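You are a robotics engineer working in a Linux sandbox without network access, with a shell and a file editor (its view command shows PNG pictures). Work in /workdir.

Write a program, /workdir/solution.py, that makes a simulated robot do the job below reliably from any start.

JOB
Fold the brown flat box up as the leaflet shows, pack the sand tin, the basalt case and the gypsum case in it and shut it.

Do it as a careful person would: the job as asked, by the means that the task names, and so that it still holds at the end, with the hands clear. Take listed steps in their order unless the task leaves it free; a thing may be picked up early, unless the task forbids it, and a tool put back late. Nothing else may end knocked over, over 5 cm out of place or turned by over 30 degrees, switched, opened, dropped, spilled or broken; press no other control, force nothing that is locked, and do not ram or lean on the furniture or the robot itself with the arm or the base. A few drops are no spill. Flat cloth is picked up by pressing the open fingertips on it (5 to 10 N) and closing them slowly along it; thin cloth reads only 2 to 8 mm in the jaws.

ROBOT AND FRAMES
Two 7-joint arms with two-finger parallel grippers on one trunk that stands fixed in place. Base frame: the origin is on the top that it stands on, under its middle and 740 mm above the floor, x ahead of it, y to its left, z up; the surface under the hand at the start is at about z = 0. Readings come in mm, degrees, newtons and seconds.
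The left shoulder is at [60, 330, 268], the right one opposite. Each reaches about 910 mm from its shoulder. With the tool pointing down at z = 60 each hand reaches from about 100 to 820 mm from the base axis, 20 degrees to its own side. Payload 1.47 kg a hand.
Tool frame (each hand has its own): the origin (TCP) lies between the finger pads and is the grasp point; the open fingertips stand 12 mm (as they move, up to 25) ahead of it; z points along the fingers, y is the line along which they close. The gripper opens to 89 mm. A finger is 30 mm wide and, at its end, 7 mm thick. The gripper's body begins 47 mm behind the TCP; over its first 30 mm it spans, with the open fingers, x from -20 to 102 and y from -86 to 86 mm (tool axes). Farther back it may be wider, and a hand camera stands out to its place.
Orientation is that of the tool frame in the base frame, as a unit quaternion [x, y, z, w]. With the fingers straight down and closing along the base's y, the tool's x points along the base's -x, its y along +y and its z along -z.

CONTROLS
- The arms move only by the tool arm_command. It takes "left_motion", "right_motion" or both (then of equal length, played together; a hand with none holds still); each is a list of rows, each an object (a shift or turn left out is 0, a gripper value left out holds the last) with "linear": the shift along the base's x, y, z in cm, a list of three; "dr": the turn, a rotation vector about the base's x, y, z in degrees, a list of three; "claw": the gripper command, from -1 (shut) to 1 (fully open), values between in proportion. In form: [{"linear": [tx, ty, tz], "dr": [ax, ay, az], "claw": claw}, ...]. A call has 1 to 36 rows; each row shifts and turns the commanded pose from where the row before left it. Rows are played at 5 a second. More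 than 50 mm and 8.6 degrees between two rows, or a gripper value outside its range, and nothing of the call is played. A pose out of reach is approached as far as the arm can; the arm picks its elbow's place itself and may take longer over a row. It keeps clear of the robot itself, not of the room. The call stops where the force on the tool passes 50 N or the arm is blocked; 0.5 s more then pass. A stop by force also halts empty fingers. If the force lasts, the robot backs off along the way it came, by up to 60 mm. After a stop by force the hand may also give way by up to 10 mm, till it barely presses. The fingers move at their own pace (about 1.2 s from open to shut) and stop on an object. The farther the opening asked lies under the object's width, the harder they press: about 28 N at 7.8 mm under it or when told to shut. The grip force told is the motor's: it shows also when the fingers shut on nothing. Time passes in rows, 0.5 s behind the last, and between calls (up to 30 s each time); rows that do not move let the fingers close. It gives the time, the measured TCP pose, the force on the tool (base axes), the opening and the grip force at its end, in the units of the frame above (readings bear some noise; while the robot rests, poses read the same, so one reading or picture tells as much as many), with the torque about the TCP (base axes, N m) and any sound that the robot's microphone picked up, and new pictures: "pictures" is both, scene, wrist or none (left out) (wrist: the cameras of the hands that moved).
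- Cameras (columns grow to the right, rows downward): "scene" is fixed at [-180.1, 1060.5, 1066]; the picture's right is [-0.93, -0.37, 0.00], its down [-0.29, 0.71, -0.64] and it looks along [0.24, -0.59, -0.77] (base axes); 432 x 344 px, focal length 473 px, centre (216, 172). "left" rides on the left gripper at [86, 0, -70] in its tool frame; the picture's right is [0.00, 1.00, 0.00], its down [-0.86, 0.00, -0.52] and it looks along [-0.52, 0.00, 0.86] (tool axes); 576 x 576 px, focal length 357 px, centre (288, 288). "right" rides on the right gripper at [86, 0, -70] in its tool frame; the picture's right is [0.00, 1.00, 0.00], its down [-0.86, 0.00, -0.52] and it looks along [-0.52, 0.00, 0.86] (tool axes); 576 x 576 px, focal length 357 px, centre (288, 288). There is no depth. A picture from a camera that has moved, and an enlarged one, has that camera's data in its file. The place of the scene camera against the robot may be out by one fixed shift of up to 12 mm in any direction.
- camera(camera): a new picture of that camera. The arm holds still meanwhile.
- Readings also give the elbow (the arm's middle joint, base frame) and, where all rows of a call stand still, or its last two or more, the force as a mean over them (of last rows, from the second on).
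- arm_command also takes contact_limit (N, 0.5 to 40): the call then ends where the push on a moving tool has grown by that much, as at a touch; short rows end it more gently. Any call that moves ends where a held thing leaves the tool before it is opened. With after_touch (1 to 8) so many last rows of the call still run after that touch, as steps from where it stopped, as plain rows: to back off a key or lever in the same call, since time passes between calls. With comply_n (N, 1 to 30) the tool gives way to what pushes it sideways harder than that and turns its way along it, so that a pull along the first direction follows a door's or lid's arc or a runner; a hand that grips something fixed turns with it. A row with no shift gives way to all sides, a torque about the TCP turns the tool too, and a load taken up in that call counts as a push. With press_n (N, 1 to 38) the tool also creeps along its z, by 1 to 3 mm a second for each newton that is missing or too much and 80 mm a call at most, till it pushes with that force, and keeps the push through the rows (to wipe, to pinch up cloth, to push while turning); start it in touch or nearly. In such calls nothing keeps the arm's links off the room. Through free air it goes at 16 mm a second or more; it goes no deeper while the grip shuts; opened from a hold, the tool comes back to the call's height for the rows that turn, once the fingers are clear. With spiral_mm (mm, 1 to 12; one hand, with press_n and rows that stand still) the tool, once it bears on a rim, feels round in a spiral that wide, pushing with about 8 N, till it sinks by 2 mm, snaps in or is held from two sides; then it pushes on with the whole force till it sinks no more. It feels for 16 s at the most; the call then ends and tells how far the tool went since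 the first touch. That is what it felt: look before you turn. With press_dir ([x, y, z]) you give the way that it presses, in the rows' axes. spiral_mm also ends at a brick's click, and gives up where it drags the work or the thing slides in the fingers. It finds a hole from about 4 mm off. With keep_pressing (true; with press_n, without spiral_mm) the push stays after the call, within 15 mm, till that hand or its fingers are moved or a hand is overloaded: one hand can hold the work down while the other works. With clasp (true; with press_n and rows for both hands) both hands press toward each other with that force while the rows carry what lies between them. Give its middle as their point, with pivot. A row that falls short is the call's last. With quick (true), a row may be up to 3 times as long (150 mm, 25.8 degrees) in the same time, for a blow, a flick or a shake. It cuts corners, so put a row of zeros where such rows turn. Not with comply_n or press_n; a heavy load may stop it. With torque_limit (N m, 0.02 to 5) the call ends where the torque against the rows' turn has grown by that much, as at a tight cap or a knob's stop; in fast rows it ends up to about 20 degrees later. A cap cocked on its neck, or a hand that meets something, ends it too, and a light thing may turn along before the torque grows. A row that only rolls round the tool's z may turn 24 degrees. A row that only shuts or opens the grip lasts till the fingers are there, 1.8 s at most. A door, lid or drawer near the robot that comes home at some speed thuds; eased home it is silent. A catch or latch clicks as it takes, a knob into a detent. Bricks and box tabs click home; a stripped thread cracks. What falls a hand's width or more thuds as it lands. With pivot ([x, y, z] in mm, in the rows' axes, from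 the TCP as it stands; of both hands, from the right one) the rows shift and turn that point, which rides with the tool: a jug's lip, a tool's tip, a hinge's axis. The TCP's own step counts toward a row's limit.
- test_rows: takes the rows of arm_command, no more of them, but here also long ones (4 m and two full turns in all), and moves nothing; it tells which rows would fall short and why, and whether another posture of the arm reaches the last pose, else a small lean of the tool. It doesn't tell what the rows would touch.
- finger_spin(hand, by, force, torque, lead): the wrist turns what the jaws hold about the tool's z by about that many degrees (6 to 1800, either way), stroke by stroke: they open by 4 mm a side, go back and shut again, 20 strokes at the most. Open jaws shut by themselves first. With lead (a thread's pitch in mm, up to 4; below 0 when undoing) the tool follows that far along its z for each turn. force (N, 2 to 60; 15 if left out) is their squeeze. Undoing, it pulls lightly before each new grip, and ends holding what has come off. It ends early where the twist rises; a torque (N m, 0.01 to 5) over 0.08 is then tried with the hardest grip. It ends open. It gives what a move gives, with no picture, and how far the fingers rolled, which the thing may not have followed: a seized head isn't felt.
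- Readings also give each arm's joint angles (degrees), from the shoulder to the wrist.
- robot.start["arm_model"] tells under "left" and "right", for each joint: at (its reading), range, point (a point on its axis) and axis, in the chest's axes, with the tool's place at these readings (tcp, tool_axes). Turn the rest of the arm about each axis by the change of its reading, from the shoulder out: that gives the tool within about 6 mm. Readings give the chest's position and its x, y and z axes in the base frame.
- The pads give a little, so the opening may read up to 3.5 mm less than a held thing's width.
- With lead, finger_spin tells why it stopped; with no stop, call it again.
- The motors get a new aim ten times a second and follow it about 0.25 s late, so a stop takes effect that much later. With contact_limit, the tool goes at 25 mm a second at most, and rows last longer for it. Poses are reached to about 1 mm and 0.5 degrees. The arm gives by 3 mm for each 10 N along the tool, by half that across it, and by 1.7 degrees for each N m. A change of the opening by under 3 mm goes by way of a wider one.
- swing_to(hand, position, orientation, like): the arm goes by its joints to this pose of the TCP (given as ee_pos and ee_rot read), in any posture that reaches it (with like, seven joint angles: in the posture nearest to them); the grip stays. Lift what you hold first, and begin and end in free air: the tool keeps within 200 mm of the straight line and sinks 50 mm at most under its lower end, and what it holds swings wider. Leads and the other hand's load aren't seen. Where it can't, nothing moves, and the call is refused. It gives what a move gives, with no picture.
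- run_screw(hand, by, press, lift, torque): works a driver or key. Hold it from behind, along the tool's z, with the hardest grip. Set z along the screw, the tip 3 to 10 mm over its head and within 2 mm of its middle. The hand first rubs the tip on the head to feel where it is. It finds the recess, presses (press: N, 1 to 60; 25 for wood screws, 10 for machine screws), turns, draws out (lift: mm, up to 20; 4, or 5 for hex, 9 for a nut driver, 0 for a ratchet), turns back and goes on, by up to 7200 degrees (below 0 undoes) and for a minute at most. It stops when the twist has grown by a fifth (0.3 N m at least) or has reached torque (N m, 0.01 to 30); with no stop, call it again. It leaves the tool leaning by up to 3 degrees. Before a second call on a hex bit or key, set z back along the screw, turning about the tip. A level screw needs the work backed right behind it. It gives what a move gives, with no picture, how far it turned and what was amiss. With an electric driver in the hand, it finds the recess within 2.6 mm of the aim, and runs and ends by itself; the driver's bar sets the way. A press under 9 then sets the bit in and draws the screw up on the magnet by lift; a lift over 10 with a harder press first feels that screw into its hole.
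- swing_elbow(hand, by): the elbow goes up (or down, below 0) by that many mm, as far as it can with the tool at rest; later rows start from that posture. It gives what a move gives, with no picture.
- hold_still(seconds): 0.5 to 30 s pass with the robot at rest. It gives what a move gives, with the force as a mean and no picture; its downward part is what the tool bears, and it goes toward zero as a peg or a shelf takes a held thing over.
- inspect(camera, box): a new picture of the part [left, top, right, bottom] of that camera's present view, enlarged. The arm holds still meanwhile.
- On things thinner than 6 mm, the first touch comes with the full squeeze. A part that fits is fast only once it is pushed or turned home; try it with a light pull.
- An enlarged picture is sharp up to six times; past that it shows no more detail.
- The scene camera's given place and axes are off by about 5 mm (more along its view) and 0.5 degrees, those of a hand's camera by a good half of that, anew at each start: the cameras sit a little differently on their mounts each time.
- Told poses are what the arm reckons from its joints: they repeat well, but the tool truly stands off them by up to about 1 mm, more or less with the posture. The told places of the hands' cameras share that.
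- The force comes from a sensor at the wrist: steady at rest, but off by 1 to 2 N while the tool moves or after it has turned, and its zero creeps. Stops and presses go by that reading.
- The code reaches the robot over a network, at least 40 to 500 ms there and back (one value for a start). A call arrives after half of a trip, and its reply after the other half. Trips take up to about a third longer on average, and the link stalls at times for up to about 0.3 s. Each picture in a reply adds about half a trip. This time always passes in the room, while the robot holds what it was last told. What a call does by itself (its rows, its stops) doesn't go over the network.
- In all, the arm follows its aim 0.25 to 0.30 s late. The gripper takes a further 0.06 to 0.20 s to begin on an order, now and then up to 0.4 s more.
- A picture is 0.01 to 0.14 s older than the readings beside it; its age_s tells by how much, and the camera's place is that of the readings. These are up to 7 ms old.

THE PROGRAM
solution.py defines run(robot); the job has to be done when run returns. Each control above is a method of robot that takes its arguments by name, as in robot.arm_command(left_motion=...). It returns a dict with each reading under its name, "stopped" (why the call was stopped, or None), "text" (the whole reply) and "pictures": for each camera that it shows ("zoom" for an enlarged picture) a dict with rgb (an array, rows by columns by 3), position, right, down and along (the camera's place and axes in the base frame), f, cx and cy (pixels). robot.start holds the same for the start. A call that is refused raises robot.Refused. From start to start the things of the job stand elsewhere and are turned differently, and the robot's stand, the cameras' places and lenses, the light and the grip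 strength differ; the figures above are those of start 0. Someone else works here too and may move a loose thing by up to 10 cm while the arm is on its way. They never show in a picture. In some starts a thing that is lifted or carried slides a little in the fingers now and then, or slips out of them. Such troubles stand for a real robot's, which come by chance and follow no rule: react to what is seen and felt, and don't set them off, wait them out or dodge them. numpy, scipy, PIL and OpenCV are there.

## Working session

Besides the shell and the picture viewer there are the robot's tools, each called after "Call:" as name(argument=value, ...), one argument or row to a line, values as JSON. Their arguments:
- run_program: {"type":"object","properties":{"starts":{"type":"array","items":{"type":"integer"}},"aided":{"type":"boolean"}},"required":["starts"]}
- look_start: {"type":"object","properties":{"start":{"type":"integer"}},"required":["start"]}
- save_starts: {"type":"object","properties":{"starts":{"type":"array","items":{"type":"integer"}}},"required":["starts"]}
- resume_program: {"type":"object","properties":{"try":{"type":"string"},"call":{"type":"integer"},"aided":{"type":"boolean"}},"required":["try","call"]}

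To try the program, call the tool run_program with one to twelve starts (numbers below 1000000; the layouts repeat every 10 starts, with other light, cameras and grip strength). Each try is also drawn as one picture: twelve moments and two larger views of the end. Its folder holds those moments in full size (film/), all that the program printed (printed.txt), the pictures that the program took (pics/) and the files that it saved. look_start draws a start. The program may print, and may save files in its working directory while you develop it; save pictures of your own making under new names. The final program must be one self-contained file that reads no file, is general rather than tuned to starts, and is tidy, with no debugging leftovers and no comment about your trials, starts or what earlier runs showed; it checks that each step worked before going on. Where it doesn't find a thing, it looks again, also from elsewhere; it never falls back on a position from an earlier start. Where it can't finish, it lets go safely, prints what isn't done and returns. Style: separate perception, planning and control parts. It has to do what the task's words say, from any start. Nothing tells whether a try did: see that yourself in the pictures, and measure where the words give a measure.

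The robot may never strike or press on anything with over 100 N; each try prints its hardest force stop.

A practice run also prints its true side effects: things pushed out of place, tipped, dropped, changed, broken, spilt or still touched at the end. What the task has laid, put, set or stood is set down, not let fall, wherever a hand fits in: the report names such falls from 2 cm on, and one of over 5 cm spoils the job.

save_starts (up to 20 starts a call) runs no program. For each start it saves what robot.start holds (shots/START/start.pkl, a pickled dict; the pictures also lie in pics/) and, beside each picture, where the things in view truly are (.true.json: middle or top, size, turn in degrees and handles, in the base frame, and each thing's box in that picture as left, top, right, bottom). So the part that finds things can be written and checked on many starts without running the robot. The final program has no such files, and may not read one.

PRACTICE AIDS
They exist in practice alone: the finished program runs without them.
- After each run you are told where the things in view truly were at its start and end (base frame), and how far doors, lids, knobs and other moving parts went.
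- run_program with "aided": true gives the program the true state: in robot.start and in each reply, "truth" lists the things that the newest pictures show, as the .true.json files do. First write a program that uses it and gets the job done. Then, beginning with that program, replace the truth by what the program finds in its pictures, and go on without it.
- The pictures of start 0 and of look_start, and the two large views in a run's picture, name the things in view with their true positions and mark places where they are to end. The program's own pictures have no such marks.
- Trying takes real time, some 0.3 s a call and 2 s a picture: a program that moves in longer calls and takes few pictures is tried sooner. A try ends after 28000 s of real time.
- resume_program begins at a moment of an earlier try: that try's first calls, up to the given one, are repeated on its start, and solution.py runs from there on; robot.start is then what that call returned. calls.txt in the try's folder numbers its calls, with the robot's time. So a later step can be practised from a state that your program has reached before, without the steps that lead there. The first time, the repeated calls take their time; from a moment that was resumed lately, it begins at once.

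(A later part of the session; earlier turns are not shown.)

```bash
cd /workdir && cat src/50_control.py
```

```text
# ======================================================================
# Control
# ======================================================================

class Rig:
    """Plays poses on the two arms, and keeps what was last ordered and read."""

    def __init__(self, robot, room):
        self.robot, self.room, self.reading = robot, room, robot.start
        self.aims = {hand: self.pose(hand) for hand in HANDS}
        self.clicks = 0
        self.working, self.laden = HANDS[0], None
        self.trails = {hand: collections.deque(maxlen=8) for hand in HANDS}

    def pose(self, hand):
        return Pose(np.array(self.reading[f"{hand}_ee_pos"], float),
                    Rotation.from_quat(self.reading[f"{hand}_ee_rot"]).as_matrix(), self.reading[f"{hand}_finger_gap"])

    def force(self, hand):
        return np.array(self.reading[f"{hand}_force"], float)

    def joints(self, hand):
        return self.reading[f"{hand}_joint angles"]

    def posture(self, hand):
        arm = self.room.arms[hand]
        posture, wound = arm.posture(self.pose(hand)), -arm.sign * self.joints(hand)[6]
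        posture[3] = np.clip(wound + wrap(posture[3] - wound), -TURN_LIMIT, TURN_LIMIT)
        return posture

    def aim_at_readings(self, hands):
        self.aims.update({hand: self.pose(hand) for hand in hands})

    def note(self, reading):
        self.reading = reading
        self.clicks += reading["text"].count("click")
        if "left the tool" in reading["text"]:
            self.laden = None

    def wait(self, seconds):
        self.note(self.robot.hold_still(seconds=seconds))

    def rows_for(self, paths, step, swing):
        """Rows through the poses, aimed past each by as much as the arm gives under its push."""
        give = {hand: self.room.arms[hand].give(self.joints(hand)) for hand in paths}
        rows = {hand: [] for hand in paths}
        for k in range(max(map(len, paths.values()), default=0)):
            legs = {}
            for hand, path in paths.items():
                pose, last = path[min(k, len(path) - 1)], self.aims[hand]
                self.aims[hand] = pose.moved(give[hand] @ pose.push)
                legs[hand] = self.aims[hand].p - last.p, turn_between(last.axes, pose.axes), pose.gap
            count = int(max(max(norm(shift) / step, norm(roll) / swing) for shift, roll, _ in legs.values()) - 0.02) + 1
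            for hand, (shift, roll, gap) in legs.items():
                row = {"linear": (shift / count / 10).tolist(), "dr": (roll / count).tolist()}
                if gap is not None:
                    row["claw"] = float(np.clip(2 * gap / WIDE_OPEN - 1, -1, 1))
                rows[hand] += [row] * count
        return rows

    def play(self, paths, step=46.0, swing=7.8, rest=0):
        """Takes each hand through its poses, by at most so many mm and degrees a row, then rests for some rows."""
        rows = {hand: own + [{"linear": [0, 0, 0]}] * rest for hand, own in self.rows_for(paths, step, swing).items()}
        for first in range(0, max(map(len, rows.values()), default=0), 36):
            self.note(self.robot.arm_command(**{f"{hand}_motion": rows[hand][first:first + 36] for hand in rows}))
            self.check(paths)

    def check(self, hands):
        for hand in hands:
            if f"{hand} hand out of reach" in self.reading["text"]:
                self.room.shun(hand, self.pose(hand))
                raise Setback(f"the {hand} hand falls short")
        if self.reading["stopped"]:
            raise Setback(self.reading["stopped"])

    def lower(self, hand, depth):
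        """Lowers the hand by so much, or till it touches; tells by how much it stays short."""
        level, count = self.pose(hand).p[2] - depth, int(min(depth / 4, 35)) + 1
        rows = [{"linear": [0, 0, -depth / count / 10]}] * count
        self.note(self.robot.arm_command(**{f"{hand}_motion": rows}, contact_limit=6))
        self.aim_at_readings([hand])
        return self.pose(hand).p[2] - level

    def swing(self, hand, pose, joints):
        self.note(self.robot.swing_to(hand=hand, position=pose.p.tolist(), like=list(joints),
                                      orientation=Rotation.from_matrix(pose.axes).as_quat().tolist()))
        self.check([hand])

    def straighten(self, hand):
        """Brings an elbow that has drifted aside back up, in steps so small that the hand stays in place."""
        pose, joints = self.pose(hand), self.joints(hand)
        with contextlib.suppress(self.robot.Refused):
            for like in np.linspace(joints, self.room.arms[hand].joints(self.posture(hand)), int(abs(joints[2]) / 22) + 1)[1:]:
                self.swing(hand, pose, like.tolist())

    def travel(self, goals, clutter):
        """Takes the hands through free air to their goals; going by the joints keeps the elbows up."""
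        self.aim_at_readings(HANDS)
        self.play({hand: [self.pose(hand).opened(goal.gap)] for hand, goal in goals.items()
                   if goal.gap is not None and goal.gap < self.pose(hand).gap - 3})
        for hand in HANDS:
            self.straighten(hand)
        arms = self.room.arms
        router = Router(self.room, clutter, {hand: self.pose(hand).gap for hand in HANDS}, self.laden, self.trails)
        for hand, posture in router.swings({hand: self.posture(hand) for hand in HANDS},
                                           {hand: arms[hand].posture(goals[hand]) for hand in HANDS}):
            pose = arms[hand].pose(posture).opened(self.pose(hand).gap)
            try:
                self.swing(hand, pose, arms[hand].joints(posture))
            except self.robot.Refused:
                self.room.shun(hand, pose)
                raise
            self.trails[hand].append(posture)
        self.aim_at_readings(HANDS)
        self.play({hand: [goal.opened(None), goal] for hand, goal in goals.items()})

    def let_go(self):
        """Ends whatever the hands were doing: a sample is set down, and the fingers open and rise."""
        self.wait(0.5)
        if self.laden:
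            self.lower(self.laden, max(self.pose(self.laden).p[2] - 25, 1))
        self.laden = None
        for hand in (self.working, other(self.working)):
            here = self.pose(hand)
            risen = here.at_height(max(HOVER + 25, min(here.p[2] + 50, 400))).opened(None)
            inward = (self.room.arms[hand].shoulder - here.p) * [1, 1, 0]
            self.attempt(hand, here.opened(here.gap + 14 if here.gap > 2 else None), rest=2)
            if not self.attempt(hand, risen):
                self.attempt(hand, risen.moved(50 * inward / norm(inward)).at_height(self.pose(hand).p[2] + 20))
                self.attempt(hand, self.pose(hand).at_height(risen.p[2]).opened(None))

    def attempt(self, hand, pose, rest=0):
        self.aim_at_readings([hand])
        try:
            self.play({hand: [pose]}, step=10, rest=rest)
        except (Setback, self.robot.Refused):
            return False
        return True


class Handwork:
    """What the hands do with a thing; poses and forces are in that thing's frame."""

    def __init__(self, rig, place, hand):
        self.rig, self.place, self.hand = rig, place, hand
        rig.working = hand

    def move(self, *poses, helper=(), **pace):
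        paths = {self.hand: poses, other(self.hand): helper}
        self.rig.play({hand: list(map(self.place.pose, path)) for hand, path in paths.items() if path}, **pace)

    def position(self):
        return self.place.local(self.rig.pose(self.hand).p)

    def force(self):
        return self.rig.force(self.hand) @ self.place.axes

    def gap(self):
        return self.rig.pose(self.hand).gap

    def pick_up(self, grasp, width):
        self.move(grasp.moved(55 * UP), step=20)
        if self.rig.lower(self.hand, 55) > 4:
            raise Setback("the fingers came down on something")
        self.move(grasp.opened(width - 9), rest=3)
        if abs(self.gap() - width) > 5:
            raise Setback("the fingers have no proper hold on the sample")
        self.rig.laden = self.hand
        self.move(grasp.at_height(HOVER).opened(None), step=15)

    def set_down(self, grasp, width, level):
        if self.gap() < width - 6:
            self.rig.laden = None
            raise Setback("the sample has slipped out")
        if self.rig.lower(self.hand, self.position()[2] - grasp.p[2] - level + 0.5) > 12:
            raise Setback("the sample does not come down")
        self.rig.play({self.hand: [self.rig.pose(self.hand).opened(width + 14)]}, rest=1)
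        self.rig.laden = None
        self.move(grasp.at_height(HOVER).opened(None), step=15)

    def drag(self, spot, route):
        """Pulls the flat blank along under the shut fingers, which slip on it a little."""
        self.move(spot.moved(3 * UP), step=8)
        self.move(spot.pushing(-9 * UP), step=1.5)
        shifts = [1.15 * self.place.local(vec(x, y)) for x, y, _ in route]
        self.move(*(spot.moved(shift).pushing(3.4 * (shift - last) / max(norm(shift - last), 1e-6) - 9 * UP)
                    for last, shift in zip(shifts, shifts[1:])), step=5)
        self.move(spot.moved(shifts[-1] + 2 * UP), spot.moved(shifts[-1]).at_height(HOVER), step=15)

    def grip_wall(self, grip):
        self.move(grip, step=6)
        self.move(grip.opened(0), rest=2)
        if not 1 < self.gap() < 14:
            raise Setback("the fingers have no proper hold on the wall")

    def carry(self, grip, route):
        """Slides the box along by one of its walls."""
        self.grip_wall(grip)
        self.rig.play({self.hand: [Place(*place).pose(grip.opened(0).moved(UP)) for place in route]}, step=20, rest=1)
        self.place = Place(*route[-1])
        self.move(grip.opened(24), rest=2)
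        self.move(grip.at_height(HOVER).opened(None), step=15)


class Folding(Handwork):
    """One step of the leaflet, with a working and a helping hand."""

    def __init__(self, rig, box, step, casting):
        super().__init__(rig, box.place, casting.hand)
        self.angles, self.step, self.worker, self.helper = box.angles, step, casting.worker, casting.helper

    def perform(self):
        getattr(self, self.step.kind)()

    @contextlib.contextmanager
    def held_down(self, force):
        hover, spot = self.helper.poses
        hold = spot.pushing(-force * UP)
        self.move(helper=[spot.moved(3 * UP)], step=8)
        self.move(helper=[spot.moved(-UP), hold], step=1.7)
        yield hold
        self.move(helper=[spot, hover], step=15)

    def feel_table(self, peg, radius):
        """The peg, set to the height at which it touches the table just outside the panel."""
        self.move(peg.at(radius, 10, 1), step=10)
        self.move(peg.at(radius, 2.5, 1), step=3)
        unloaded = self.force()
        self.move(peg.at(radius, -1.4, 1), step=1.3)
        level = self.position()[2] - peg.at(radius, 2 * FINGER_HALF_WIDTH * sin(1), 1).p[2]
        if level > 1.6:
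            raise Setback("the fingers came down on the card")
        return peg.shifted(upward=level if (self.force() - unloaded)[2] > 1.5 else -1.0), unloaded

    def lift_edge(self, peg, width, hold, push=20.0):
        """Presses against the panel's free edge and lifts it by friction, so that the peg gets under it."""
        peg, unloaded = self.feel_table(peg, width + 6)
        braced = hold.pushing(hold.push + push / 2 * peg.out)
        for _ in range(3):
            self.move(peg.at(width + 5, 0.7, 1), peg.on_panel(width, 0, 1), step=2.5)
            radius = width
            for _ in range(7):
                self.move(peg.on_panel(radius, 0, 1, inward=0.6 * push), helper=[braced], step=2.5)
                advance = (self.position() - peg.at(width, 0, 1).p) @ peg.out
                peg, missing = peg.shifted(outward=advance), 0.55 * push - (self.force() - unloaded) @ peg.out
                if missing < 3:
                    break
                if advance > -0.7:   # on the edge, but too lightly
                    radius = max(radius - 0.12 * missing, width - 2.5)
            self.move(peg.on_panel(radius, 0, 1, inward=0.8 * push),
                      *(peg.on_panel(radius, angle, 1, inward=push, around=CREASE_MOMENT / width * min(1, angle / 14))
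                        for angle in (0, 3, 7, 12, 18, 24, 30, 37, 44, 50)))
            lifted = norm(self.force() - unloaded) > 5
            self.move(peg.on_panel(width, 40, 1, inward=push / 4), peg.on_panel(width, 30, 1),
                      peg.on_panel(width + 4, 20, 1), peg.at(width + 5, 4, 1), helper=[hold], step=5)
            if lifted:
                return peg
        raise Setback(f"the edge of the {self.step.panel} does not come up")

    def stand_up(self, peg, width, slope):
        """Slides under a panel that lies at this slope or steeper, and pushes it upright."""
        overlaps = [slope, 65, 90], [width * sin(slope) - 4, 7, 11]
        self.move(peg.at(width + 4, 4), step=10)
        self.move(*(peg.on_panel(width, angle, overlap=np.interp(angle, *overlaps),
                                 around=CREASE_MOMENT / width * (angle > slope))
                    for angle in (slope, 35, 50, 65, 78, 90)), step=5)

    def raise_panel(self, farthest, seconds):
        """Bends the panel well past where it is to stay, as card springs back."""
        peg, width = self.worker.detail, PANELS[self.step.panel].width
        radius = width - 11
        with self.held_down(32) as hold:
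            if self.angles[self.step.panel] < 20:
                peg = self.lift_edge(peg, width, hold)
            self.stand_up(peg, width, 22)
            self.move(*(peg.on_panel(radius, angle, around=9.5) for angle in np.linspace(100, farthest, 6)), step=5)
            self.rig.wait(seconds)
            self.move(*(peg.on_panel(radius + 4, angle) for angle in np.linspace(farthest, 95, 4)),
                      peg.at(12, width), peg.at(12, 80), step=8)

    def raise_side(self):
        self.raise_panel(149, 20)

    def raise_wing(self):
        self.raise_panel(118, 0.5)   # left sprung, the wings hold the lid shut against the sides

    def raise_flap(self):
        self.raise_panel(150, 20)

    def nudge_side(self, peg):
        self.move(peg.at(22, 62, 0), step=20)
        self.move(peg.at(22, 38, 0), peg.on_panel(37, 96, 0, around=1), step=5, rest=2)
        self.move(peg.at(12, 38, 0), peg.at(12, 80, 0), step=10)

    def square_side(self):
        with self.held_down(25):
            self.nudge_side(self.worker.detail)

    def fold_ear(self):
        ear, peg = self.step.panel, self.worker.detail
        with self.held_down(25):
            self.move(ear_pose(ear, peg.heading, -42), step=7)
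            self.move(*(ear_pose(ear, peg.heading, angle) for angle in np.linspace(-15, 172, 14)), step=10, rest=1)
            self.move(*(ear_pose(ear, peg.heading, angle) for angle in np.linspace(172, 75, 6)),
                      ear_pose(ear, peg.heading, 75, 65), step=20)
            self.nudge_side(peg)

    def roll_front(self):
        heading = self.worker.detail
        with self.held_down(32) as hold:
            if self.angles["front wall"] + self.angles["inner wall"] < 20:
                self.lift_edge(Peg(vec(0, -146), vec(0, -1), -90), 50, hold, 18)
            self.stand_up(peg_for("front wall", 0), 97, 9)
            self.move(*(jaw_pose(-90, v, z, 0, force) for v, z, force in (
                (-95, 85, (3, -1)), (-84, 79, (2, -2)), (-77, 73, (2, -3)), (-70, 64, (0, -3)), (-66, 56, (0, -3)))),
                step=2.5)
            self.move(jaw_pose(heading, -63, 56, 0, (0, -3)), swing=5)
            self.move(*(jaw_pose(heading, -63, 56, gap, (0, -3)) for gap in np.linspace(0, 46, 12)), step=2.5)
            self.move(*(jaw_pose(heading, *knot) for knot in (
                (-63, 42, 46, (-1, -4)), (-65, 27, 42, (-3, -4)), (-67, 22, 38, (-3, -3)), (-69, 18, 34, (-2, -2)),
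                (-70, 14, 30, (0, -1)), (-69, 6, 30))), step=2.5)
            self.lock_inner_wall(heading)

    def lock_inner_wall(self, heading):
        """Pinches the inner wall against the outer one, then presses its tabs down into their slots."""
        def astride(v, z, gap, lean=0):
            return tip_at(vec(0, v, z), leaning(down(heading), vec(0, -1), lean), 22).opened(gap)

        self.rig.clicks = 0
        self.move(astride(-85, 6, 26), astride(-86, 6, 0), step=2, rest=3)
        for lean in (4, 8, 12):
            self.move(astride(-88, 6.5, 0, lean), step=2, swing=2, rest=2)
            self.move(astride(-90, 6.5, 0), step=2, swing=2, rest=1)
            if self.gap() < 13:
                break
        pinched = 6 < self.gap() < 13
        self.move(astride(-90, 6.5, 30), rest=2)
        self.move(astride(-90, 68, 30), step=10)
        if not pinched:
            raise Setback("the inner wall does not go in")
        top = astride(FRONT_MIDDLE, WALL_HEIGHT + 1, 0)
        self.move(top.moved(16 * UP), rest=3)
        for force in (16, 26):
            self.move(top.pushing(-force * UP), step=2.5, rest=2)
            if self.rig.clicks >= 2:
                break
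        self.move(top, top.at_height(HOVER), step=12)

    def raise_back(self):
        """Lifts the lid by its flap far enough to get under it, then pushes it over with the back wall."""
        u, heading = self.worker.detail
        holder, grip = Handwork(self.rig, self.place, other(self.hand)), self.helper.poses[1].moved(-4 * UP)
        holder.grip_wall(grip)
        self.rig.working = self.hand
        self.grip_wall(flap_pose(u, heading, 0, 14, 30))
        self.move(*(flap_pose(u, heading, angle, 14, 0) for angle in np.linspace(0, 42, 9)), step=10, rest=3)
        self.move(*(flap_pose(u, heading, angle, 14, 0) for angle in np.linspace(42, 8, 6)), step=12)
        self.move(flap_pose(u, heading, 8, 14, 30), rest=2)
        self.move(flap_pose(u, heading, 8, 55, 30), step=10)
        peg = peg_for("back wall", u)
        self.move(peg.at(248, 110, 3))
        self.move(peg.at(244, 15, 3), step=15)
        self.move(peg.at(240, 5, 3), *(peg.on_panel(230, *knot, around=1.2) for knot in (
            (5, 3, 15), (12, 8, 22), (18, 12, 26), (25, 15, 28), (35, 15, 30), (45, 15, 32), (55, 15, 35),
            (65, 12, 38), (78, 6, 40), (90, 0, 40))), step=7)
        self.move(*(lid_peg(u).on_panel(150, angle, 0, around=1.3) for angle in (100, 110, 120, 125)), step=8)
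        self.rig.wait(15)
        self.move(*(lid_peg(u).on_panel(150, angle, 0) for angle in (110, 90, 75, 60)), peg.at(90, 260, 0), step=12)
        holder.move(grip.opened(24), rest=2)
        holder.move(grip.at_height(HOVER).opened(None), step=15)

    def tuck_wings(self):
        """Both hands press the wings in and lower the lid by them until they are between the sides."""
        def both(knots, step, rise=0):
            paths = [[wing_pose(side, stance.detail, *knot).moved(rise * UP) for knot in knots]
                     for side, stance in ((1, self.worker), (-1, self.helper))]
            self.move(*paths[0], helper=paths[1], step=step)

        start = self.angles["back wall"], self.angles["lid"]
        both([(*start, 120)], 15)
        both([(*start, 89, 4), (*start, 89, 12)], 3)
        both([(*angles, 89, 12) for angles in np.linspace(start, (90, max(25, start[1])), 6)], 6)
        both([(90, lid, 89, 12, 5) for lid in np.linspace(max(25, start[1]) + 7, 73, 6)], 4)
        self.rig.wait(10)
        both([(90, 73, 100, 0, 5)], 3)
        both([(90, 73, 104, 0, 5)], 20, rise=50)

    def press_shut(self):
        """One hand presses the lid down while the other guides its flap in behind the front wall."""
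        (peg, radius), guide = self.worker.detail, self.helper.detail

        def on_lid(angle, force=2.5):
            return peg.on_panel(radius, angle, 0, around=force * 115 / radius)

        unloaded = self.force()
        self.move(on_lid(150), on_lid(160), step=5)
        self.move(helper=[guide.at(120, 70, 12), guide.at(102, 60, 12)], step=6)
        self.move(on_lid(165), step=5)
        self.move(helper=[guide.at(85, 60, 12)], step=3)
        self.move(on_lid(170, 3), step=3)
        if (self.force() - unloaded)[2] > 10:
            raise Setback("the flap has caught on the front wall")
        self.move(helper=[guide.at(130, 62, 12), guide.at(130, 100, 12)], step=20)
        self.move(*(on_lid(angle, 4) for angle in (174, 177, 180, 181)), step=3)
        self.rig.wait(15)
        self.move(on_lid(175, 0), self.worker.poses[0], step=6)
```

```bash
cd /workdir && cat src/60_job.py src/10_geometry.py
```

```text
# ======================================================================
# The job
# ======================================================================

# Stops (x, y, z, heading, lean) of the left hand on a look round the table; the right hand mirrors them.
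ROUND = ((290, 150, 400, 180, 0), (290, 250, 400, -165, 0), (280, 430, 400, -135, 0), (330, 400, 420, -80, 0),
         (340, 430, 440, -20, 0), (300, 140, 420, 0, 0), (270, 230, 400, -10, 22), (270, 130, 400, 0, 22))
LOOKS = ((380, 0), (300, 55), (330, -55))   # height and swing of the viewpoints round the box
GOOD_AGREEMENT = 0.75


class Observer:
    """Takes the hand cameras round, and keeps what they have shown of the box and the samples."""

    def __init__(self, rig):
        self.rig, self.room = rig, rig.room
        self.mounts = {hand: np.zeros(6) for hand in HANDS}
        self.box, self.samples = None, {}
        self.swerves = itertools.cycle((0, 18, 32))   # no two looks round in a row are the same

    def packed(self, name):
        return (name in self.samples and front_locked(self.box.angles)
                and abs(self.box.place.local(self.samples[name].origin)).max() < 76)

    def note_box(self, box):
        """The samples in the box go along with it."""
        for name in filter(self.packed, SAMPLES):
            place, before = self.samples[name], self.box.place
            self.samples[name] = Place(*box.place.point(before.local(place.origin))[:2],
                                       place.yaw + box.place.yaw - before.yaw)
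        self.box = box

    def sample_points(self, without=None):
        return np.concatenate([np.zeros((1, 3))] + [place.point(SAMPLES[name].corners)
                                                    for name, place in self.samples.items() if name != without])

    def clutter(self, without=None):
        return cKDTree(np.concatenate([self.sample_points(without)] + ([self.box.surface()] if self.box else [])))

    def views(self, hands=HANDS):
        poses = {hand: self.rig.pose(hand) for hand in HANDS}
        return [View(self.rig.robot.camera(camera=hand)["pictures"][hand], hand, poses[hand].gap,
                     self.room.screens(hand, poses), self.mounts[hand]) for hand in hands]

    def views_from(self, poses):
        self.rig.travel(poses, self.clutter())
        return self.views()

    def look_round(self):
        swerve = next(self.swerves)
        return [view for x, y, z, heading, lean in ROUND for view in self.views_from(
            {hand: Pose(vec(x + swerve, side * (y + 2 * abs(swerve)), z),
                        leaning(down(side * (heading + swerve)), vec(1, 0), lean), WIDE_OPEN)
             for hand, side in zip(HANDS, (1, -1))})]

    def survey(self):
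        """Finds everything on the table, and calibrates the cameras on the flat blank."""
        views = self.look_round()
        leaflet = find_leaflet(views)
        if leaflet is None:
            views += self.look_round()
            leaflet = find_leaflet(views)
        self.room.table, wall = find_table(views, leaflet)
        self.room.solids = [wall, leaflet] if leaflet else [wall]
        box = find_box(views, FLAT)
        for height, swing in LOOKS:
            views += self.views_from(viewpoints(self.room, box, height, swing))
        box = fit_box(views, box, mounts=self.mounts)
        if agreement(views, box) < GOOD_AGREEMENT:
            raise Setback("the flat box is not found")
        self.box = box
        self.note_samples(views)

    def note_samples(self, views):
        for name, sample in SAMPLES.items():
            place = find_sample(views, sample, self.room.table, CARD * self.packed(name))
            if place:
                self.samples[name] = place

    def search_samples(self):
        """Looks round for samples that are missing; one that has fallen may lie askew."""
        views = self.look_round()
        self.note_samples(views)
        for name in SAMPLES.keys() - self.samples.keys():
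            place = find_sample(views, SAMPLES[name], self.room.table, worst=9)
            if place:
                self.samples[name] = place

    def look(self, outcomes):
        """Finds the box anew, with its creases as expected or else as in one of the outcomes."""
        views = []
        for height, swing in LOOKS:
            views += self.views_from(viewpoints(self.room, self.box, height, swing))
            box = track_box(views, self.box, outcomes)
            if agreement(views, box) > GOOD_AGREEMENT:
                self.note_box(box)
                self.note_samples(views)
                return
        raise Setback("the box is not seen clearly")

    def confirm_box(self, hands):
        if agreement(self.views(hands), self.box, 4) < 0.4:
            raise Setback("the box is not where it was")

    def confirm_sample(self, name, hand):
        """The sample's place as seen from close by."""
        sample, before = SAMPLES[name], self.samples.pop(name)
        seen = find_sample(self.views([hand]), sample, self.room.table, worst=9)
        if seen is None:
            raise Setback(f"the {name} is not where it was")
        turned = (seen.yaw - before.yaw + sample.symmetry / 2) % sample.symmetry - sample.symmetry / 2
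        self.samples[name] = replace(seen, yaw=before.yaw + turned)
        if norm(seen.origin - before.origin) > 12 or abs(turned) > 10:
            raise Setback(f"the {name} has moved")
        return self.samples[name]


class Job:
    """Looks, does the next thing that is needed, and looks again."""
    MOST_TRIES, MOST_SETBACKS, MOST_ACTIONS = 6, 20, 90

    def __init__(self, robot):
        self.room = Room(robot.start)
        self.rig = Rig(robot, self.room)
        self.seen = Observer(self.rig)
        self.planner = None
        self.outcomes = []                      # what the last step may have left
        self.tries = collections.Counter()
        self.grudges = collections.Counter()    # against stances that have been tried

    def work(self):
        setbacks = 0
        for _ in range(self.MOST_ACTIONS):
            try:
                self.observe()
                if not self.undone() or max(self.tries.values(), default=0) > self.MOST_TRIES:
                    break
                self.advance()
            except (Setback, self.rig.robot.Refused) as setback:
                print("Setback:", setback)
                self.rig.let_go()
                setbacks += 1
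                if setbacks > self.MOST_SETBACKS:
                    break

    def undone(self):
        if self.seen.box is None:
            return ["find the box, fold it, pack it and shut it"]
        steps = [step.name for step in steps_left(self.seen.box.angles)]
        return steps + [f"pack the {name}" for name in SAMPLES if not self.seen.packed(name)]

    def observe(self):
        if self.planner is None:
            self.seen.survey()
            self.planner = Planner(self.room, self.seen.box.place.yaw)
        else:
            self.seen.look(self.outcomes)
            self.outcomes = []
        if len(self.seen.samples) < len(SAMPLES):
            self.seen.search_samples()

    def advance(self):
        box = self.seen.box
        legs = self.planner.itinerary(box, steps_left(box.angles))
        loose = [name for name in SAMPLES if not self.seen.packed(name)]
        for name in loose:
            if name not in self.seen.samples:
                self.tries[name] += 2
                raise Setback(f"the {name} is not found")
        ground = self.planner.claimed_ground(box, legs[:1])
        in_the_way = [name for name in loose if ground.query(self.seen.samples[name].array[:2])[0] < 95]
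        if loose and legs[0].step.kind == "tuck_wings" and self.pack(loose):
            return
        if in_the_way and self.put_aside(in_the_way, legs):
            return
        if legs[0].place != box.place:
            self.shift_box(legs[0].place)
        elif loose and legs[0].step.kind == "tuck_wings":
            if not self.put_aside(loose, legs):
                raise Setback(f"no hand can take the {loose[0]}")
        else:
            self.fold(legs[0].step)

    def approach(self, hand, poses):
        """Takes one hand to the first of the poses, and the other out of the way of them all."""
        busy = np.array([self.room.arms[hand].posture(pose) for pose in poses])
        idle = self.room.arms[other(hand)].pose(standing_by(self.room, other(hand), self.rig.posture(other(hand)), busy))
        self.rig.travel({hand: poses[0], other(hand): idle}, self.seen.clutter())
        return idle

    def fold(self, step):
        box = self.seen.box
        casting = Chart(self.room, box.place.array[None]).hands(step, self.grudges)[1][0]
        self.grudges[casting.hand, casting.worker] += 6
        self.rig.travel({casting.hand: box.place.pose(casting.worker.poses[0]),
                         other(casting.hand): box.place.pose(casting.helper.poses[0])}, self.seen.clutter())
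        self.seen.confirm_box(HANDS)
        self.tries[step] += 1
        self.outcomes = [step.result] + step.outcomes
        Folding(self.rig, box, step, casting).perform()
        self.seen.note_box(box.bent(step.result))

    def shift_box(self, goal):
        box = self.seen.box
        route, grips = self.planner.route(box.place, goal, box.angles), walls_to_grip(box.angles)
        if grips:
            hand, stance, route = self.planner.escort(route, grips)
        else:
            hand, stance, route = self.planner.escort(route[:LONGEST_DRAG], spots_to_drag(box.place, goal))
        self.approach(hand, [Place(*place).pose(stance.poses[0]) for place in route])
        self.seen.confirm_box([hand])
        work = Handwork(self.rig, box.place, hand)
        (work.carry if grips else work.drag)(stance.poses[1], route)
        self.seen.note_box(Box(Place(*route[-1]), box.angles))

    def pack(self, names):
        """Puts one of these samples into the box, or first one that has fallen in there into its own slot."""
        box, places = self.seen.box, self.seen.samples
        slots = {name: free_slots(box, sample, self.seen.sample_points(name)) for name, sample in SAMPLES.items()}
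        if not all(len(slots[name]) for name in names):
            names = [name for name, sample in SAMPLES.items()
                     if norm(box.place.local(places[name].origin) - vec(*sample.slot)) > 10]
        return any(self.move_sample(name, slots[name], True) for name in names)

    def put_aside(self, names, legs):
        claimed = self.planner.claimed_ground(self.seen.box, legs)
        return any(self.move_sample(name, self.planner.free_spots(
            claimed, [place for key, place in self.seen.samples.items() if key != name]), False) for name in names)

    def move_sample(self, name, goals, into_box):
        """Takes the sample to the best of the goals; tells whether a hand can."""
        clutter = self.seen.clutter(without=name)
        plan = self.planner.transfer(SAMPLES[name], self.seen.samples[name], goals, into_box, clutter)
        if plan is None:
            return False
        hand, grasp, width, goal = plan
        idle = self.approach(hand, [place.pose(pose) for place in (self.seen.samples[name], goal)
                                    for pose in grasp_stance(grasp.opened(WIDE_OPEN))])
        origin = self.seen.confirm_sample(name, hand)

        def bring_to(place, inside):
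            self.rig.travel({hand: place.pose(grasp.at_height(HOVER).opened(None)), other(hand): idle}, clutter)
            if inside:
                self.seen.confirm_box(HANDS)
            Handwork(self.rig, place, hand).set_down(grasp, width, CARD * inside)
            self.seen.samples[name] = place

        self.tries[name] += 1
        del self.seen.samples[name]
        Handwork(self.rig, origin, hand).pick_up(grasp, width)
        try:
            bring_to(goal, into_box)
        except (Setback, self.rig.robot.Refused):
            if self.rig.laden and self.rig.attempt(hand, self.rig.pose(hand).moved(60 * UP).opened(None)):
                bring_to(origin, False)
            raise
        return True


def run(robot):
    job = Job(robot)
    job.work()
    undone = job.undone()
    print("Not done: " + "; ".join(undone) + "." if undone else "The box is folded, packed and shut.")
"""Folds the flat mailer box, packs the three samples into it and shuts it.

Parts: models (geometry, robot, box), perception, planning, control, and the job.
Lengths are in mm, angles in degrees and forces in N.
"""
import collections
import contextlib
import itertools
from dataclasses import dataclass, field, replace

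import cv2
import numpy as np
from scipy.ndimage import map_coordinates
from scipy.optimize import least_squares
from scipy.sparse.csgraph import dijkstra
from scipy.spatial import cKDTree
from scipy.spatial.transform import Rotation

# ======================================================================
# Models: geometry
# ======================================================================

UP = np.array([0.0, 0.0, 1.0])
HANDS = ("left", "right")


class Setback(Exception):
    """A step did not go as planned; it may be tried again."""


def vec(x, y, z=0.0):
    return np.array([x, y, z], float)


def sin(angle):
    return np.sin(np.radians(angle))


def cos(angle):
    return np.cos(np.radians(angle))


def wrap(angle):
    return (angle + 180.0) % 360.0 - 180.0


def norm(vectors):
    return np.linalg.norm(vectors, axis=-1)


def bearing(vectors):
    return np.degrees(np.arctan2(vectors[..., 1], vectors[..., 0]))


def turn(rotation_vector):
    return Rotation.from_rotvec(rotation_vector, degrees=True).as_matrix()


def turn_between(first, second):
    return Rotation.from_matrix(second @ np.swapaxes(first, -1, -2)).as_rotvec(degrees=True)


def down(heading):
    """Tool axes with the fingers straight down and the camera's side toward the heading."""
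    return turn(np.multiply.outer(heading, UP)) * [1.0, -1.0, -1.0]


def leaning(axes, toward, angle):
    """The tool axes with the top of the hand leant toward a level direction."""
    return turn(np.cross(UP, toward) * angle) @ axes


def other(hand):
    return HANDS[1 - HANDS.index(hand)]


@dataclass(frozen=True, eq=False)
class Pose:
    """A tool pose, with the opening asked for (None: as it is) and the force to exert."""
    p: np.ndarray
    axes: np.ndarray
    gap: float = None
    push: np.ndarray = field(default_factory=lambda: np.zeros(3))

    def moved(self, shift):
        return replace(self, p=self.p + shift)

    def at_height(self, z):
        return Pose(vec(self.p[0], self.p[1], z), self.axes, self.gap)

    def opened(self, gap):
        return replace(self, gap=gap)

    def pushing(self, force):
        return replace(self, push=np.asarray(force, float))


@dataclass(frozen=True)
class Place:
    """Where a thing stands on the table; maps its own frame to the base frame."""
    x: float
    y: float
    yaw: float

    @property
    def origin(self):
        return vec(self.x, self.y)

    @property
    def axes(self):
        c, s = cos(self.yaw), sin(self.yaw)
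        return np.array([[c, -s, 0.0], [s, c, 0.0], [0.0, 0.0, 1.0]])

    @property
    def array(self):
        return np.array([self.x, self.y, self.yaw], float)

    def point(self, local):
        return np.asarray(local, float) @ self.axes.T + self.origin

    def local(self, point):
        return (np.asarray(point, float) - self.origin) @ self.axes

    def pose(self, local):
        return Pose(self.point(local.p), self.axes @ local.axes, local.gap, self.axes @ local.push)


def placed(places, points):
    """Points (k, 3) of a thing's frame for each row (x, y, yaw) of places: (n, k, 3)."""
    c, s = cos(places[:, 2:3]), sin(places[:, 2:3])
    x = places[:, 0:1] + c * points[:, 0] - s * points[:, 1]
    y = places[:, 1:2] + s * points[:, 0] + c * points[:, 1]
    return np.stack([x, y, np.broadcast_to(points[:, 2], x.shape)], -1)


def grid(*ranges):
    return np.stack(np.meshgrid(*ranges, indexing="ij"), -1).reshape(-1, len(ranges)).astype(float)


def distances(first, second):
    """All distances between two sets of points (..., n, 3) and (..., m, 3)."""
    square = (first ** 2).sum(-1)[..., None] + (second ** 2).sum(-1)[..., None, :]
    return np.sqrt(np.maximum(square - 2 * first @ np.swapaxes(second, -1, -2), 0))
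```

```bash
cd /workdir && cat dev/trace.py dev/build.py dev/sub.py dev/t2.py; ls dev runs | head -120
```

```text
# ---- development trace (not part of the final program)
import json as _json, time as _time, traceback as _tb
_log = open('log.txt', 'a'); _det = open('detail.txt', 'a'); _J = {}; _T = {}; _N = [0]
def print(*a):
    t = _J['job'].rig.reading.get('t', 0) if 'job' in _J else 0
    for f in (_log, _det): f.write(f'[{t:.0f} #{_N[0]}] ' + ' '.join(map(str, a)) + '\n'); f.flush()
def _r(x, n=1): return str(np.round(np.asarray(x, float), n).tolist() if n else np.rint(x).astype(int).tolist()).replace(' ', '')
def _s(n): return ''.join(w[0] for w in n.split()).upper()
def _tname(n): return 'brown flat box ' + {'flap': 'lid flap'}.get(n, n.replace('wing', 'lid wing'))
class _Robot:
    def __init__(s, r): s._r = r; s.start = r.start; s.Refused = r.Refused
    def __getattr__(s, k):
        def call(**kw):
            _N[0] += 1
            try: r = getattr(s._r, k)(**kw)
            except s.Refused as e: print('  REFUSED', k, str(e)[:150]); raise
            for t in r.get('truth') or []: _T[t['name']] = t
            notes = [l for l in r['text'].split('\n') if not l.startswith(('t:', 'left_', 'right_', 'chest ', 'stops so far', 'left joints allow', 'right joints allow', 'hardest press'))]
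            if notes and k not in ('camera', 'inspect'): print('  NOTE', k, ' / '.join(notes)[:230])
            if k == 'swing_to': _det.write(f"   {r['t']:.0f} #{_N[0]} swing {kw['hand'][0]} {_r(kw['position'],0)} q{_r(r[kw['hand']+'_joint angles'],0)}\n")
            if k == 'arm_command':
                w = _J.get('work'); rig = _J['job'].rig; pl = w.place if w else Place(0, 0, 0)
                _det.write(f"   {r['t']:.0f} #{_N[0]} " + ' | '.join(f"{h[0]} {_r(pl.local(np.add(r[h+'_ee_pos'], Rotation.from_quat(r[h+'_ee_rot']).apply([0,0,tip_reach(r[h+'_finger_gap'])]))))} F{_r(np.array(r[h+'_force'])@pl.axes,0)} g{r[h+'_finger_gap']} q{_r(r[h+'_joint angles'],0)}" for h in HANDS if h + '_motion' in kw) + '\n')
            return r
        return call
def _true_place():
    b = _T['brown flat box']; P = []; Q = []; ys = [b['yaw']]
    for n, off in (('left side', 90), ('right side', -90), ('front wall', 180), ('back wall', 0)):
        t = _T.get('brown flat box ' + n)
        if t: ys.append(b['yaw'] + wrap(bearing(np.array(t['axis'])) - off - b['yaw']))
    return np.array([*b['centre'][:2], np.mean([y for y in ys if abs(y - b['yaw']) < 1.2])])
def _report(o, tag):
    b = o.box; out = f"{tag} {_r(b.place.array, 0)} agree {_J.get('agree', 0):.2f}"
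    if 'brown flat box' in _T:
        e = b.place.array - _true_place(); e[2] = wrap(e[2]); out += f' err {_r(e)}'
    shown = _J.setdefault('shown', {})
    for n, a in b.angles.items():
        t = _T.get(_tname(n), {}).get('now', a); old = shown.get(n, (0, 0))
        if abs(a - old[0]) > 2 or abs(t - old[1]) > 2: out += f' {_s(n)}={a:.0f}' + (f'({t:.0f})' if _T else ''); shown[n] = (a, t)
    for n, p in o.samples.items():
        if n in _T and norm(p.array[:2] - _T[n]['centre'][:2]) > 4: out += f" {n[:4]} {_r(p.array,0)} true {_T[n]['centre']}"
    print(out)
    so = lambda s: s and (s.normals.tolist(), s.offsets.tolist())
    with open('state.jsonl', 'a') as f:
        f.write(_json.dumps(dict(call=_N[0], mounts={h: m.tolist() for h, m in o.mounts.items()}, solids=[so(s) for s in o.room.solids], table=so(o.room.table), place=b.place.array.tolist(), angles={k: float(v) for k, v in b.angles.items()},
            samples={n: p.array.tolist() for n, p in o.samples.items()}, model=_J['model'], truth={n: _T[_tname(n)]['now'] for n in b.angles if _tname(n) in _T}, true_place=_true_place().tolist() if 'brown flat box' in _T else None)) + '\n')
def _wrap(cls, name, before=None, after=None):
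    f = getattr(cls, name)
    def g(self, *a, **k):
        if before: before(self, *a, **k)
        r = f(self, *a, **k)
        if after: after(self, r, *a)
        return r
    setattr(cls, name, g)
_agreement = agreement
def agreement(*a):
    _J['agree'] = _agreement(*a); return _J['agree']
_wrap(Observer, 'survey', after=lambda o, r: (_report(o, 'SURVEY'), print(' leaflet', [(_r(s.normals[0], 2), _r(s.offsets, 0)) for s in o.room.solids[1:]], 'table', _r(o.room.table.offsets, 0), {n[:3]: _r(p.array, 0) for n, p in o.samples.items()})))
_wrap(Observer, 'look', after=lambda o, r, *a: _report(o, 'look'))
_wrap(Observer, 'confirm_box', after=lambda o, r, *a: _J['agree'] < .85 and print(f"  confirm {_J['agree']:.2f}"))
_wrap(Handwork, '__init__', after=lambda w, r, *a: _J.update(work=w))
_wrap(Rig, 'travel', before=lambda *a, **k: _J.pop('work', None))
_wrap(Folding, 'perform', before=lambda w: print('FOLD', w.step.name, w.hand[0], _r(w.worker.poses[1].p[:2], 0), 'h', _r(bearing(w.worker.poses[1].axes[:, 0]), 0), 'helper', _r(w.helper.poses[1].p[:2], 0), 'h', _r(bearing(w.helper.poses[1].axes[:, 0]), 0)))
_wrap(Folding, 'lift_edge', after=lambda w, r, peg, *a: print('  felt', _r([(r.hinge - peg.hinge) @ peg.out, r.hinge[2]])))
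for _n in ('drag', 'carry'): _wrap(Handwork, _n, before=lambda w, p, route, _n=_n: print(_n.upper(), w.hand[0], _r(p.p[:2], 0), '->', _r(route[-1], 0)))
for _n in ('pick_up', 'set_down'): _wrap(Handwork, _n, before=lambda w, p, width, *a, _n=_n: print(_n.upper(), w.hand[0], _r(w.place.array, 0), width, 'lean', _r(np.degrees(np.arccos(min(1, -p.axes[2, 2]))), 0)))
_STATE = None
def run(robot):
    robot = _Robot(robot)
    if _STATE:
        _N[0] = _STATE['at']
        robot.start = {**robot.hold_still(seconds=0.5), 'arm_model': _STATE['model']}
    _J['model'] = robot.start['arm_model']
    job = _J['job'] = Job(robot)
    if _STATE:
        so = lambda s: s and Solid(*map(np.array, s)); o = job.seen
        job.room.solids, job.room.table = [so(s) for s in _STATE['solids']], so(_STATE['table'])
        o.mounts = {h: np.array(m) for h, m in _STATE['mounts'].items()}; o.box = Box(Place(*_STATE['place']), _STATE['angles'])
        o.samples = {n: Place(*p) for n, p in _STATE['samples'].items()}; job.planner = Planner(job.room, o.box.place.yaw)
    try:
        _main(job)
    except Exception:
        print('CRASH', _tb.format_exc()[-900:])
    print('END', job.undone(), 'cpu', round(_time.process_time()))
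def _main(job): job.work()
"""build.py [final] | [run call] [-n actions] [-x extra.py]"""
import sys,glob,json
a=sys.argv[1:]; s=''.join(open(f).read() for f in sorted(glob.glob('/workdir/src/*.py')))
if a[:1]!=['final']:
    s+=open('/workdir/dev/trace.py').read()
    if a and not a[0].startswith('-'):
        st=[x for x in map(json.loads,open(f'/workdir/runs/{a[0]}/state.jsonl')) if x['call']<=int(a[1])][-1]; st['at']=int(a[1])
        s+=f'_STATE = {st!r}\n'
    if '-n' in a: s+=f"Job.MOST_ACTIONS = {a[a.index('-n')+1]}\n"
    if '-x' in a: s+=open(a[a.index('-x')+1]).read()
compile(s,'solution.py','exec'); open('/workdir/solution.py','w').write(s)
def sub(f,a,b):
    import glob
    f=glob.glob(f'/workdir/src/{f}*.py')[0] if not f.endswith('.py') else f
    s=open(f).read(); assert s.count(a)==1,(f,a,s.count(a)); open(f,'w').write(s.replace(a,b))
def between(f,a,b,new):
    import glob
    f=glob.glob(f'/workdir/src/{f}*.py')[0] if not f.endswith('.py') else f
    s=open(f).read(); i=s.index(a); j=s.index(b,i) if b else len(s); open(f,'w').write(s[:i]+new+s[j:])
from offline import *
LAY={0:((269,303,173),(100,551,0),(302,534,-99),(-1,476,-138),(515,279,-91),(630,65,795,395)),
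1:((97,167,4),(22,-116,0),(232,-152,60),(121,-150,87),(-222,188,93),(310,385,750,440)),
2:((127,-156,176),(253,82,0),(144,137,160),(148,239,36),(420,-145,-85),(630,60,395,795)),
3:((132,162,1),(191,-115,0),(180,-216,-114),(45,-111,-90),(-200,190,90),(328,365,750,440)),
4:((160,-158,-177),(330,105,0),(28,143,-15),(178,167,160),(456,-292,-92),(630,60,395,795)),
5:((163,-128,172),(197,151,0),(345,206,99),(327,106,52),(403,-230,-94),(630,60,395,795)),
6:((211,-211,-178),(123,71,0),(247,237,125),(256,53,83),(470,-92,-89),(630,60,395,795)),
7:((111,-160,-178),(62,203,0),(92,103,75),(172,257,-92),(438,-207,-78),(630,60,395,795)),
8:((246,-167,-179),(15,203,0),(39,102,2),(172,249,-56),(483,-230,-93),(630,60,395,795)),
9:((171,-103,170),(74,223,0),(176,193,-54),(189,303,-170),(476,-150,-89),(630,60,495,695))}
def make_room(s):
    room=Room(START); L=LAY[s]; x,y,a=L[4]; f=vec(cos(a-90),sin(a-90)); c=vec(x,y); al=np.cross(UP,f); n=f*.86+UP*.51; foot=c@f+101
    sg=np.sign(x); room.solids=[Solid(np.array([[-sg,0,0.]]),np.array([-10.-L[5][int(sg<0)]])),Solid(np.array([n,-f,al,-al,UP]),np.array([foot*.86,200-foot,c@al+222,-c@al+222,270]))]
    room.table=Solid(np.array([[1,0,0],[-1,0,0],[0,1,0],[0,-1,0.]]),np.array(L[5],float)); return room
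def short(st): return st.kind.split('_')[0][:4]+':'+''.join(w[0] for w in st.panel.split())
if __name__=='__main__':
  for s in map(int,sys.argv[1:]):
    t0=time.time(); room=make_room(s); box=Box(Place(*LAY[s][0]),FLAT); P=Planner(room,box.place.yaw)
    try: legs=P.itinerary(box,steps_left(FLAT))
    except Setback as e:
        print(s,e,[(short(k),int(np.isfinite(v).sum())) for k,v in P.chart.steps.items()]); continue
    t1=time.time(); at=box.place; out=''
    for l in legs:
        if l.place!=at: out+=f'\n   -> {l.place.array}'; at=l.place
        C=Chart(room,l.place.array[None]); c,ch=C.hands(l.step); out+=f' {short(l.step)}({ch[0].hand[0]},{c[0]:.0f},{C.cost(l.step,l.angles)[0]-c[0]:.0f})'
    cl=P.claimed_ground(box,legs); items=dict(zip(SAMPLES,(Place(*p) for p in LAY[s][1:4])))
    for n in items:
        d=cl.query(items[n].array[:2])[0]; out+=f'\n     {n} d={d:.0f}'
        oth={k:p for k,p in items.items() if k!=n}
        sp=P.free_spots(cl,oth.values()); goals=np.concatenate([np.c_[sp,np.full(len(sp),a)] for a in range(0,360,45)])
        r=P.transfer(SAMPLES[n],items[n],0,goals,0,cKDTree(np.concatenate([p.point(SAMPLES[k].corners) for k,p in oth.items()])))
        if r: out+=f' spots={len(sp)} {r[0]} lean={np.degrees(np.arccos(-r[1].axes[2,2])):.0f} w={r[2]} {r[3].array}'; items[n]=r[3]
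        else: out+=' NONE'
    print(s,len(P.chart.places),'%.0f+%.0f s'%(t1-t0,time.time()-t1),out)
dev:
build.py
cdata.py
chk.py
e1.py
e10.py
e11.py
e12.py
e13_clasp.py
e14.py
e2.py
e3.py
e4.py
e5.py
e6.py
e7.py
e8.py
e9.py
fake.py
fitc.py
fits.py
fits2.py
fits3.py
fits4.py
last.sh
lib0.py
mont.py
offline.py
ops0.py
ops1.py
orth.py
rep.py
sub.py
t1.py
t2.py
t3.py
t3b.py
t4.py
t5.py
t6.py
t7.py
t8.py
trace.py
x0.py
x1.py

runs:
002_start2
003_start3
004_start1
006_start51
007_start51
008_start51
009_start51
010_start51
011_start51
012_start51
013_start51
014_start51
015_start51
016_start51
017_start51
018_start51
019_start51
020_start51
021_start51
022_start51
023_start51
024_start51
025_start51
026_start51
027_start51
028_start51
029_start51
030_start51
031_start51
032_start51
033_start51
034_start51
035_start51
036_start51
037_start51
038_start51
039_start51
040_start51
041_start51
042_start51
043_start51
044_start51
045_start51
046_start51
047_start51
048_start51
049_start51
050_start0
050_start1
050_start11
050_start13
050_start2
050_start3
050_start4
050_start5
050_start6
050_start7
050_start8
050_start9
051_start0
051_start1
051_start8
052_start120
052_start121
052_start122
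052_start123
052_start124
052_start125
052_start126
052_start127
052_start128
052_start129
053_start2
```

```bash
cd /workdir && cat dev/fake.py dev/rep.py; ls runs/054_start122
```

```text
from t2 import *
import sol
class Fake:
    class Refused(Exception): pass
    def __init__(s,k):
        s.start=pickle.load(open(f'/workdir/shots/{k}/start.pkl','rb')); s.r={k:v for k,v in s.start.items() if k!='pictures'}; s.r['text']=''; s.calls=0
    def hold_still(s,seconds): s.r=dict(s.r,t=s.r['t']+seconds); return s.r
    def swing_to(s,hand,like,position,orientation):
        r=s.r=dict(s.r); s.calls+=1; r['t']+=.9+abs(np.subtract(like,r[hand+'_joint angles'])).max()/50; r[hand+'_joint angles']=like; r[hand+'_ee_pos']=position; r[hand+'_ee_rot']=orientation; return r
    def arm_command(s,**k):
        r=s.r=dict(s.r); s.calls+=1
        for h in HANDS:
            for row in k.get(h+'_motion',[]):
                assert norm(np.array(row['linear']))<=5 and norm(np.array(row.get('dr',[0])))<=8.6
                r[h+'_ee_pos']=np.add(r[h+'_ee_pos'],np.multiply(row['linear'],10)); R=Rotation.from_rotvec(row.get('dr',[0,0,0]),degrees=True)*Rotation.from_quat(r[h+'_ee_rot']); r[h+'_ee_rot']=R.as_quat()
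                if 'claw' in row: r[h+'_finger_gap']=(row['claw']+1)*44.5
                q=ARMS[h].joints(ARMS[h].posture(Pose(r[h+'_ee_pos'],R.as_matrix()))); o=r[h+'_joint angles'][6]; q[6]=o+wrap(q[6]-o); r[h+'_joint angles']=q
                if abs(q[6])>176: print('J7',h,q[6],end=' ')
        r['t']+=.2*max(len(k.get(h+'_motion',[])) for h in HANDS)+.8
        return r
def survey(o):
    o.look_round(); R=make_room(S); o.room.solids,o.room.table=R.solids,R.table; o.box=Box(Place(*LAY[S][0]),FLAT); o.samples=dict(zip(SAMPLES,(Place(*p) for p in LAY[S][1:4])))
    for h,w in LOOKS: o.views_from(viewpoints(o.room,o.box,h,w))
def look(o,out):
    o.views_from(viewpoints(o.room,o.box)); o.box=Box(Place(*(o.box.place.array+rng.normal(size=3)*[1.5,1.5,.4])),o.box.angles)
rng=np.random.default_rng(0)
Observer.survey=survey; Observer.look=look; Observer.views=lambda *a:[]; Observer.confirm_box=lambda *a:None; Observer.confirm_sample=lambda o,n,h:o.samples[n]
Folding.lift_edge=lambda w,peg,*a:peg; Folding.lock_inner_wall=lambda w,h:w.move(Pose(vec(0,-93,HOVER),down(h),0)); Handwork.grip_wall=lambda w,g:w.move(g.opened(0))
def wrapm(c,n,f):
    g=getattr(c,n)
    def h(w,*a): f(w,*a); return g(w,*a)
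    setattr(c,n,h)
say=lambda *a:print(*a,end=' ',flush=True)
W=[0]; Handwork.gap=lambda w:W[0]
wrapm(Handwork,'pick_up',lambda w,g,width:(W.__setitem__(0,width),say(f'pick({w.hand[0]},{width},{np.degrees(np.arccos(min(1,-g.axes[2,2]))):.0f})')))
wrapm(Handwork,'set_down',lambda w,g,width,l:say(f'put({w.place.x:.0f},{w.place.y:.0f})'))
wrapm(Folding,'perform',lambda w:say(short(w.step)))
for n in ('drag','carry'): wrapm(Handwork,n,lambda w,g,r,n=n:say(f'{n.upper()}({r[-1][0]:.0f},{r[-1][1]:.0f},{r[-1][2]:.0f})'))
Job.MOST_SETBACKS=1
_sw=Router.swings; ST=[]
def sw(r,a,b):
    t=time.time(); x=_sw(r,a,b); at=dict(a); m=99
    for h,p in x:
        o=r.room.arms[other(h)]; c=r.clearance(h,np.linspace(at[h],p,30),o.balls(*o.poses(at[other(h)][None]),r.gaps[other(h)])[0][0]); m=min(m,c.min()); at[h]=p
    ST.append((time.time()-t,len(x),m))
    if m<8 or time.time()-t>3: say(f'<{time.time()-t:.0f}s n{len(x)} c{m:.0f}>')
    return x
Router.swings=sw
for S in map(int,sys.argv[1:]):
    t0=time.time(); say(f'L{S}:'); f=Fake(S); run(f); print('   t',round(f.r['t']),'calls',f.calls,'cpu',round(time.time()-t0),'route cpu,n',np.sum(ST,0)[:2],len(ST)); ST.clear()
"""compact report of runs: rep.py 052 [-v start]"""
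import sys,glob,re
for d in sorted(glob.glob(f'/workdir/runs/{sys.argv[1]}*'),key=lambda d:d[-1]):
    L=open(d+'/log.txt').read().split('\n'); out=d.split('/')[-1]+': '; errs=[]; ag=[]; felt=[]
    for l in L:
        m=re.match(r'\[(\d+) #(\d+)\] +(.*)',l)
        if not m:
            out+=l[-100:]; continue
        t,c,x=m.groups()
        if x.startswith(('look','SURVEY')):
            a=float(re.search(r'agree (\S+)',x)[1]); ag.append(a); e=re.search(r'err (\S+)',x)
            if e: errs.append(eval(e[1]))
            for n,p,q in re.findall(r'(\w+)=(-?\d+)\((-?\d+)\)',x):
                if abs(int(p)-int(q))>5 and not (n=='BW' and int(q)==0): out+=f'<{n}={p}({q})#{c}> '
        elif x.startswith('FOLD'): out+=''.join(w[0] for w in x.split(' [')[0].split()[1:-1] if w not in('the','and','it','its','with','in'))+' '
        elif x.startswith(('DRAG','CARRY','PICK')): out+=x[0]+' '
        elif x.startswith('felt'): felt.append(eval(x[5:]))
        elif 'click' in x: out+='click'*x.count('click')+' '
        elif x.startswith(('SET_','leaflet')) or 'a pose is out of reach' in x: pass
        else: out+=f'\n    [{t} #{c}] '+re.sub(r'out of reach, approached as far as the arm can: row \d+|NOTE arm_command| \(1 is at the shoulder\)|; the commanded pose.*| \(the readings are from after the stop\)','',x)[:130]+' | '
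    import numpy as np
    print(out,'\n    agree',min(ag,default=0),'err',errs and np.abs(errs).max(0),'felt',felt and (np.min(felt,0),np.max(felt,0)).__repr__().replace('array','').replace(' ',''))
calls.txt
detail.txt
film
film.png
log.txt
pics
printed.txt
solution.py
state.jsonl
```

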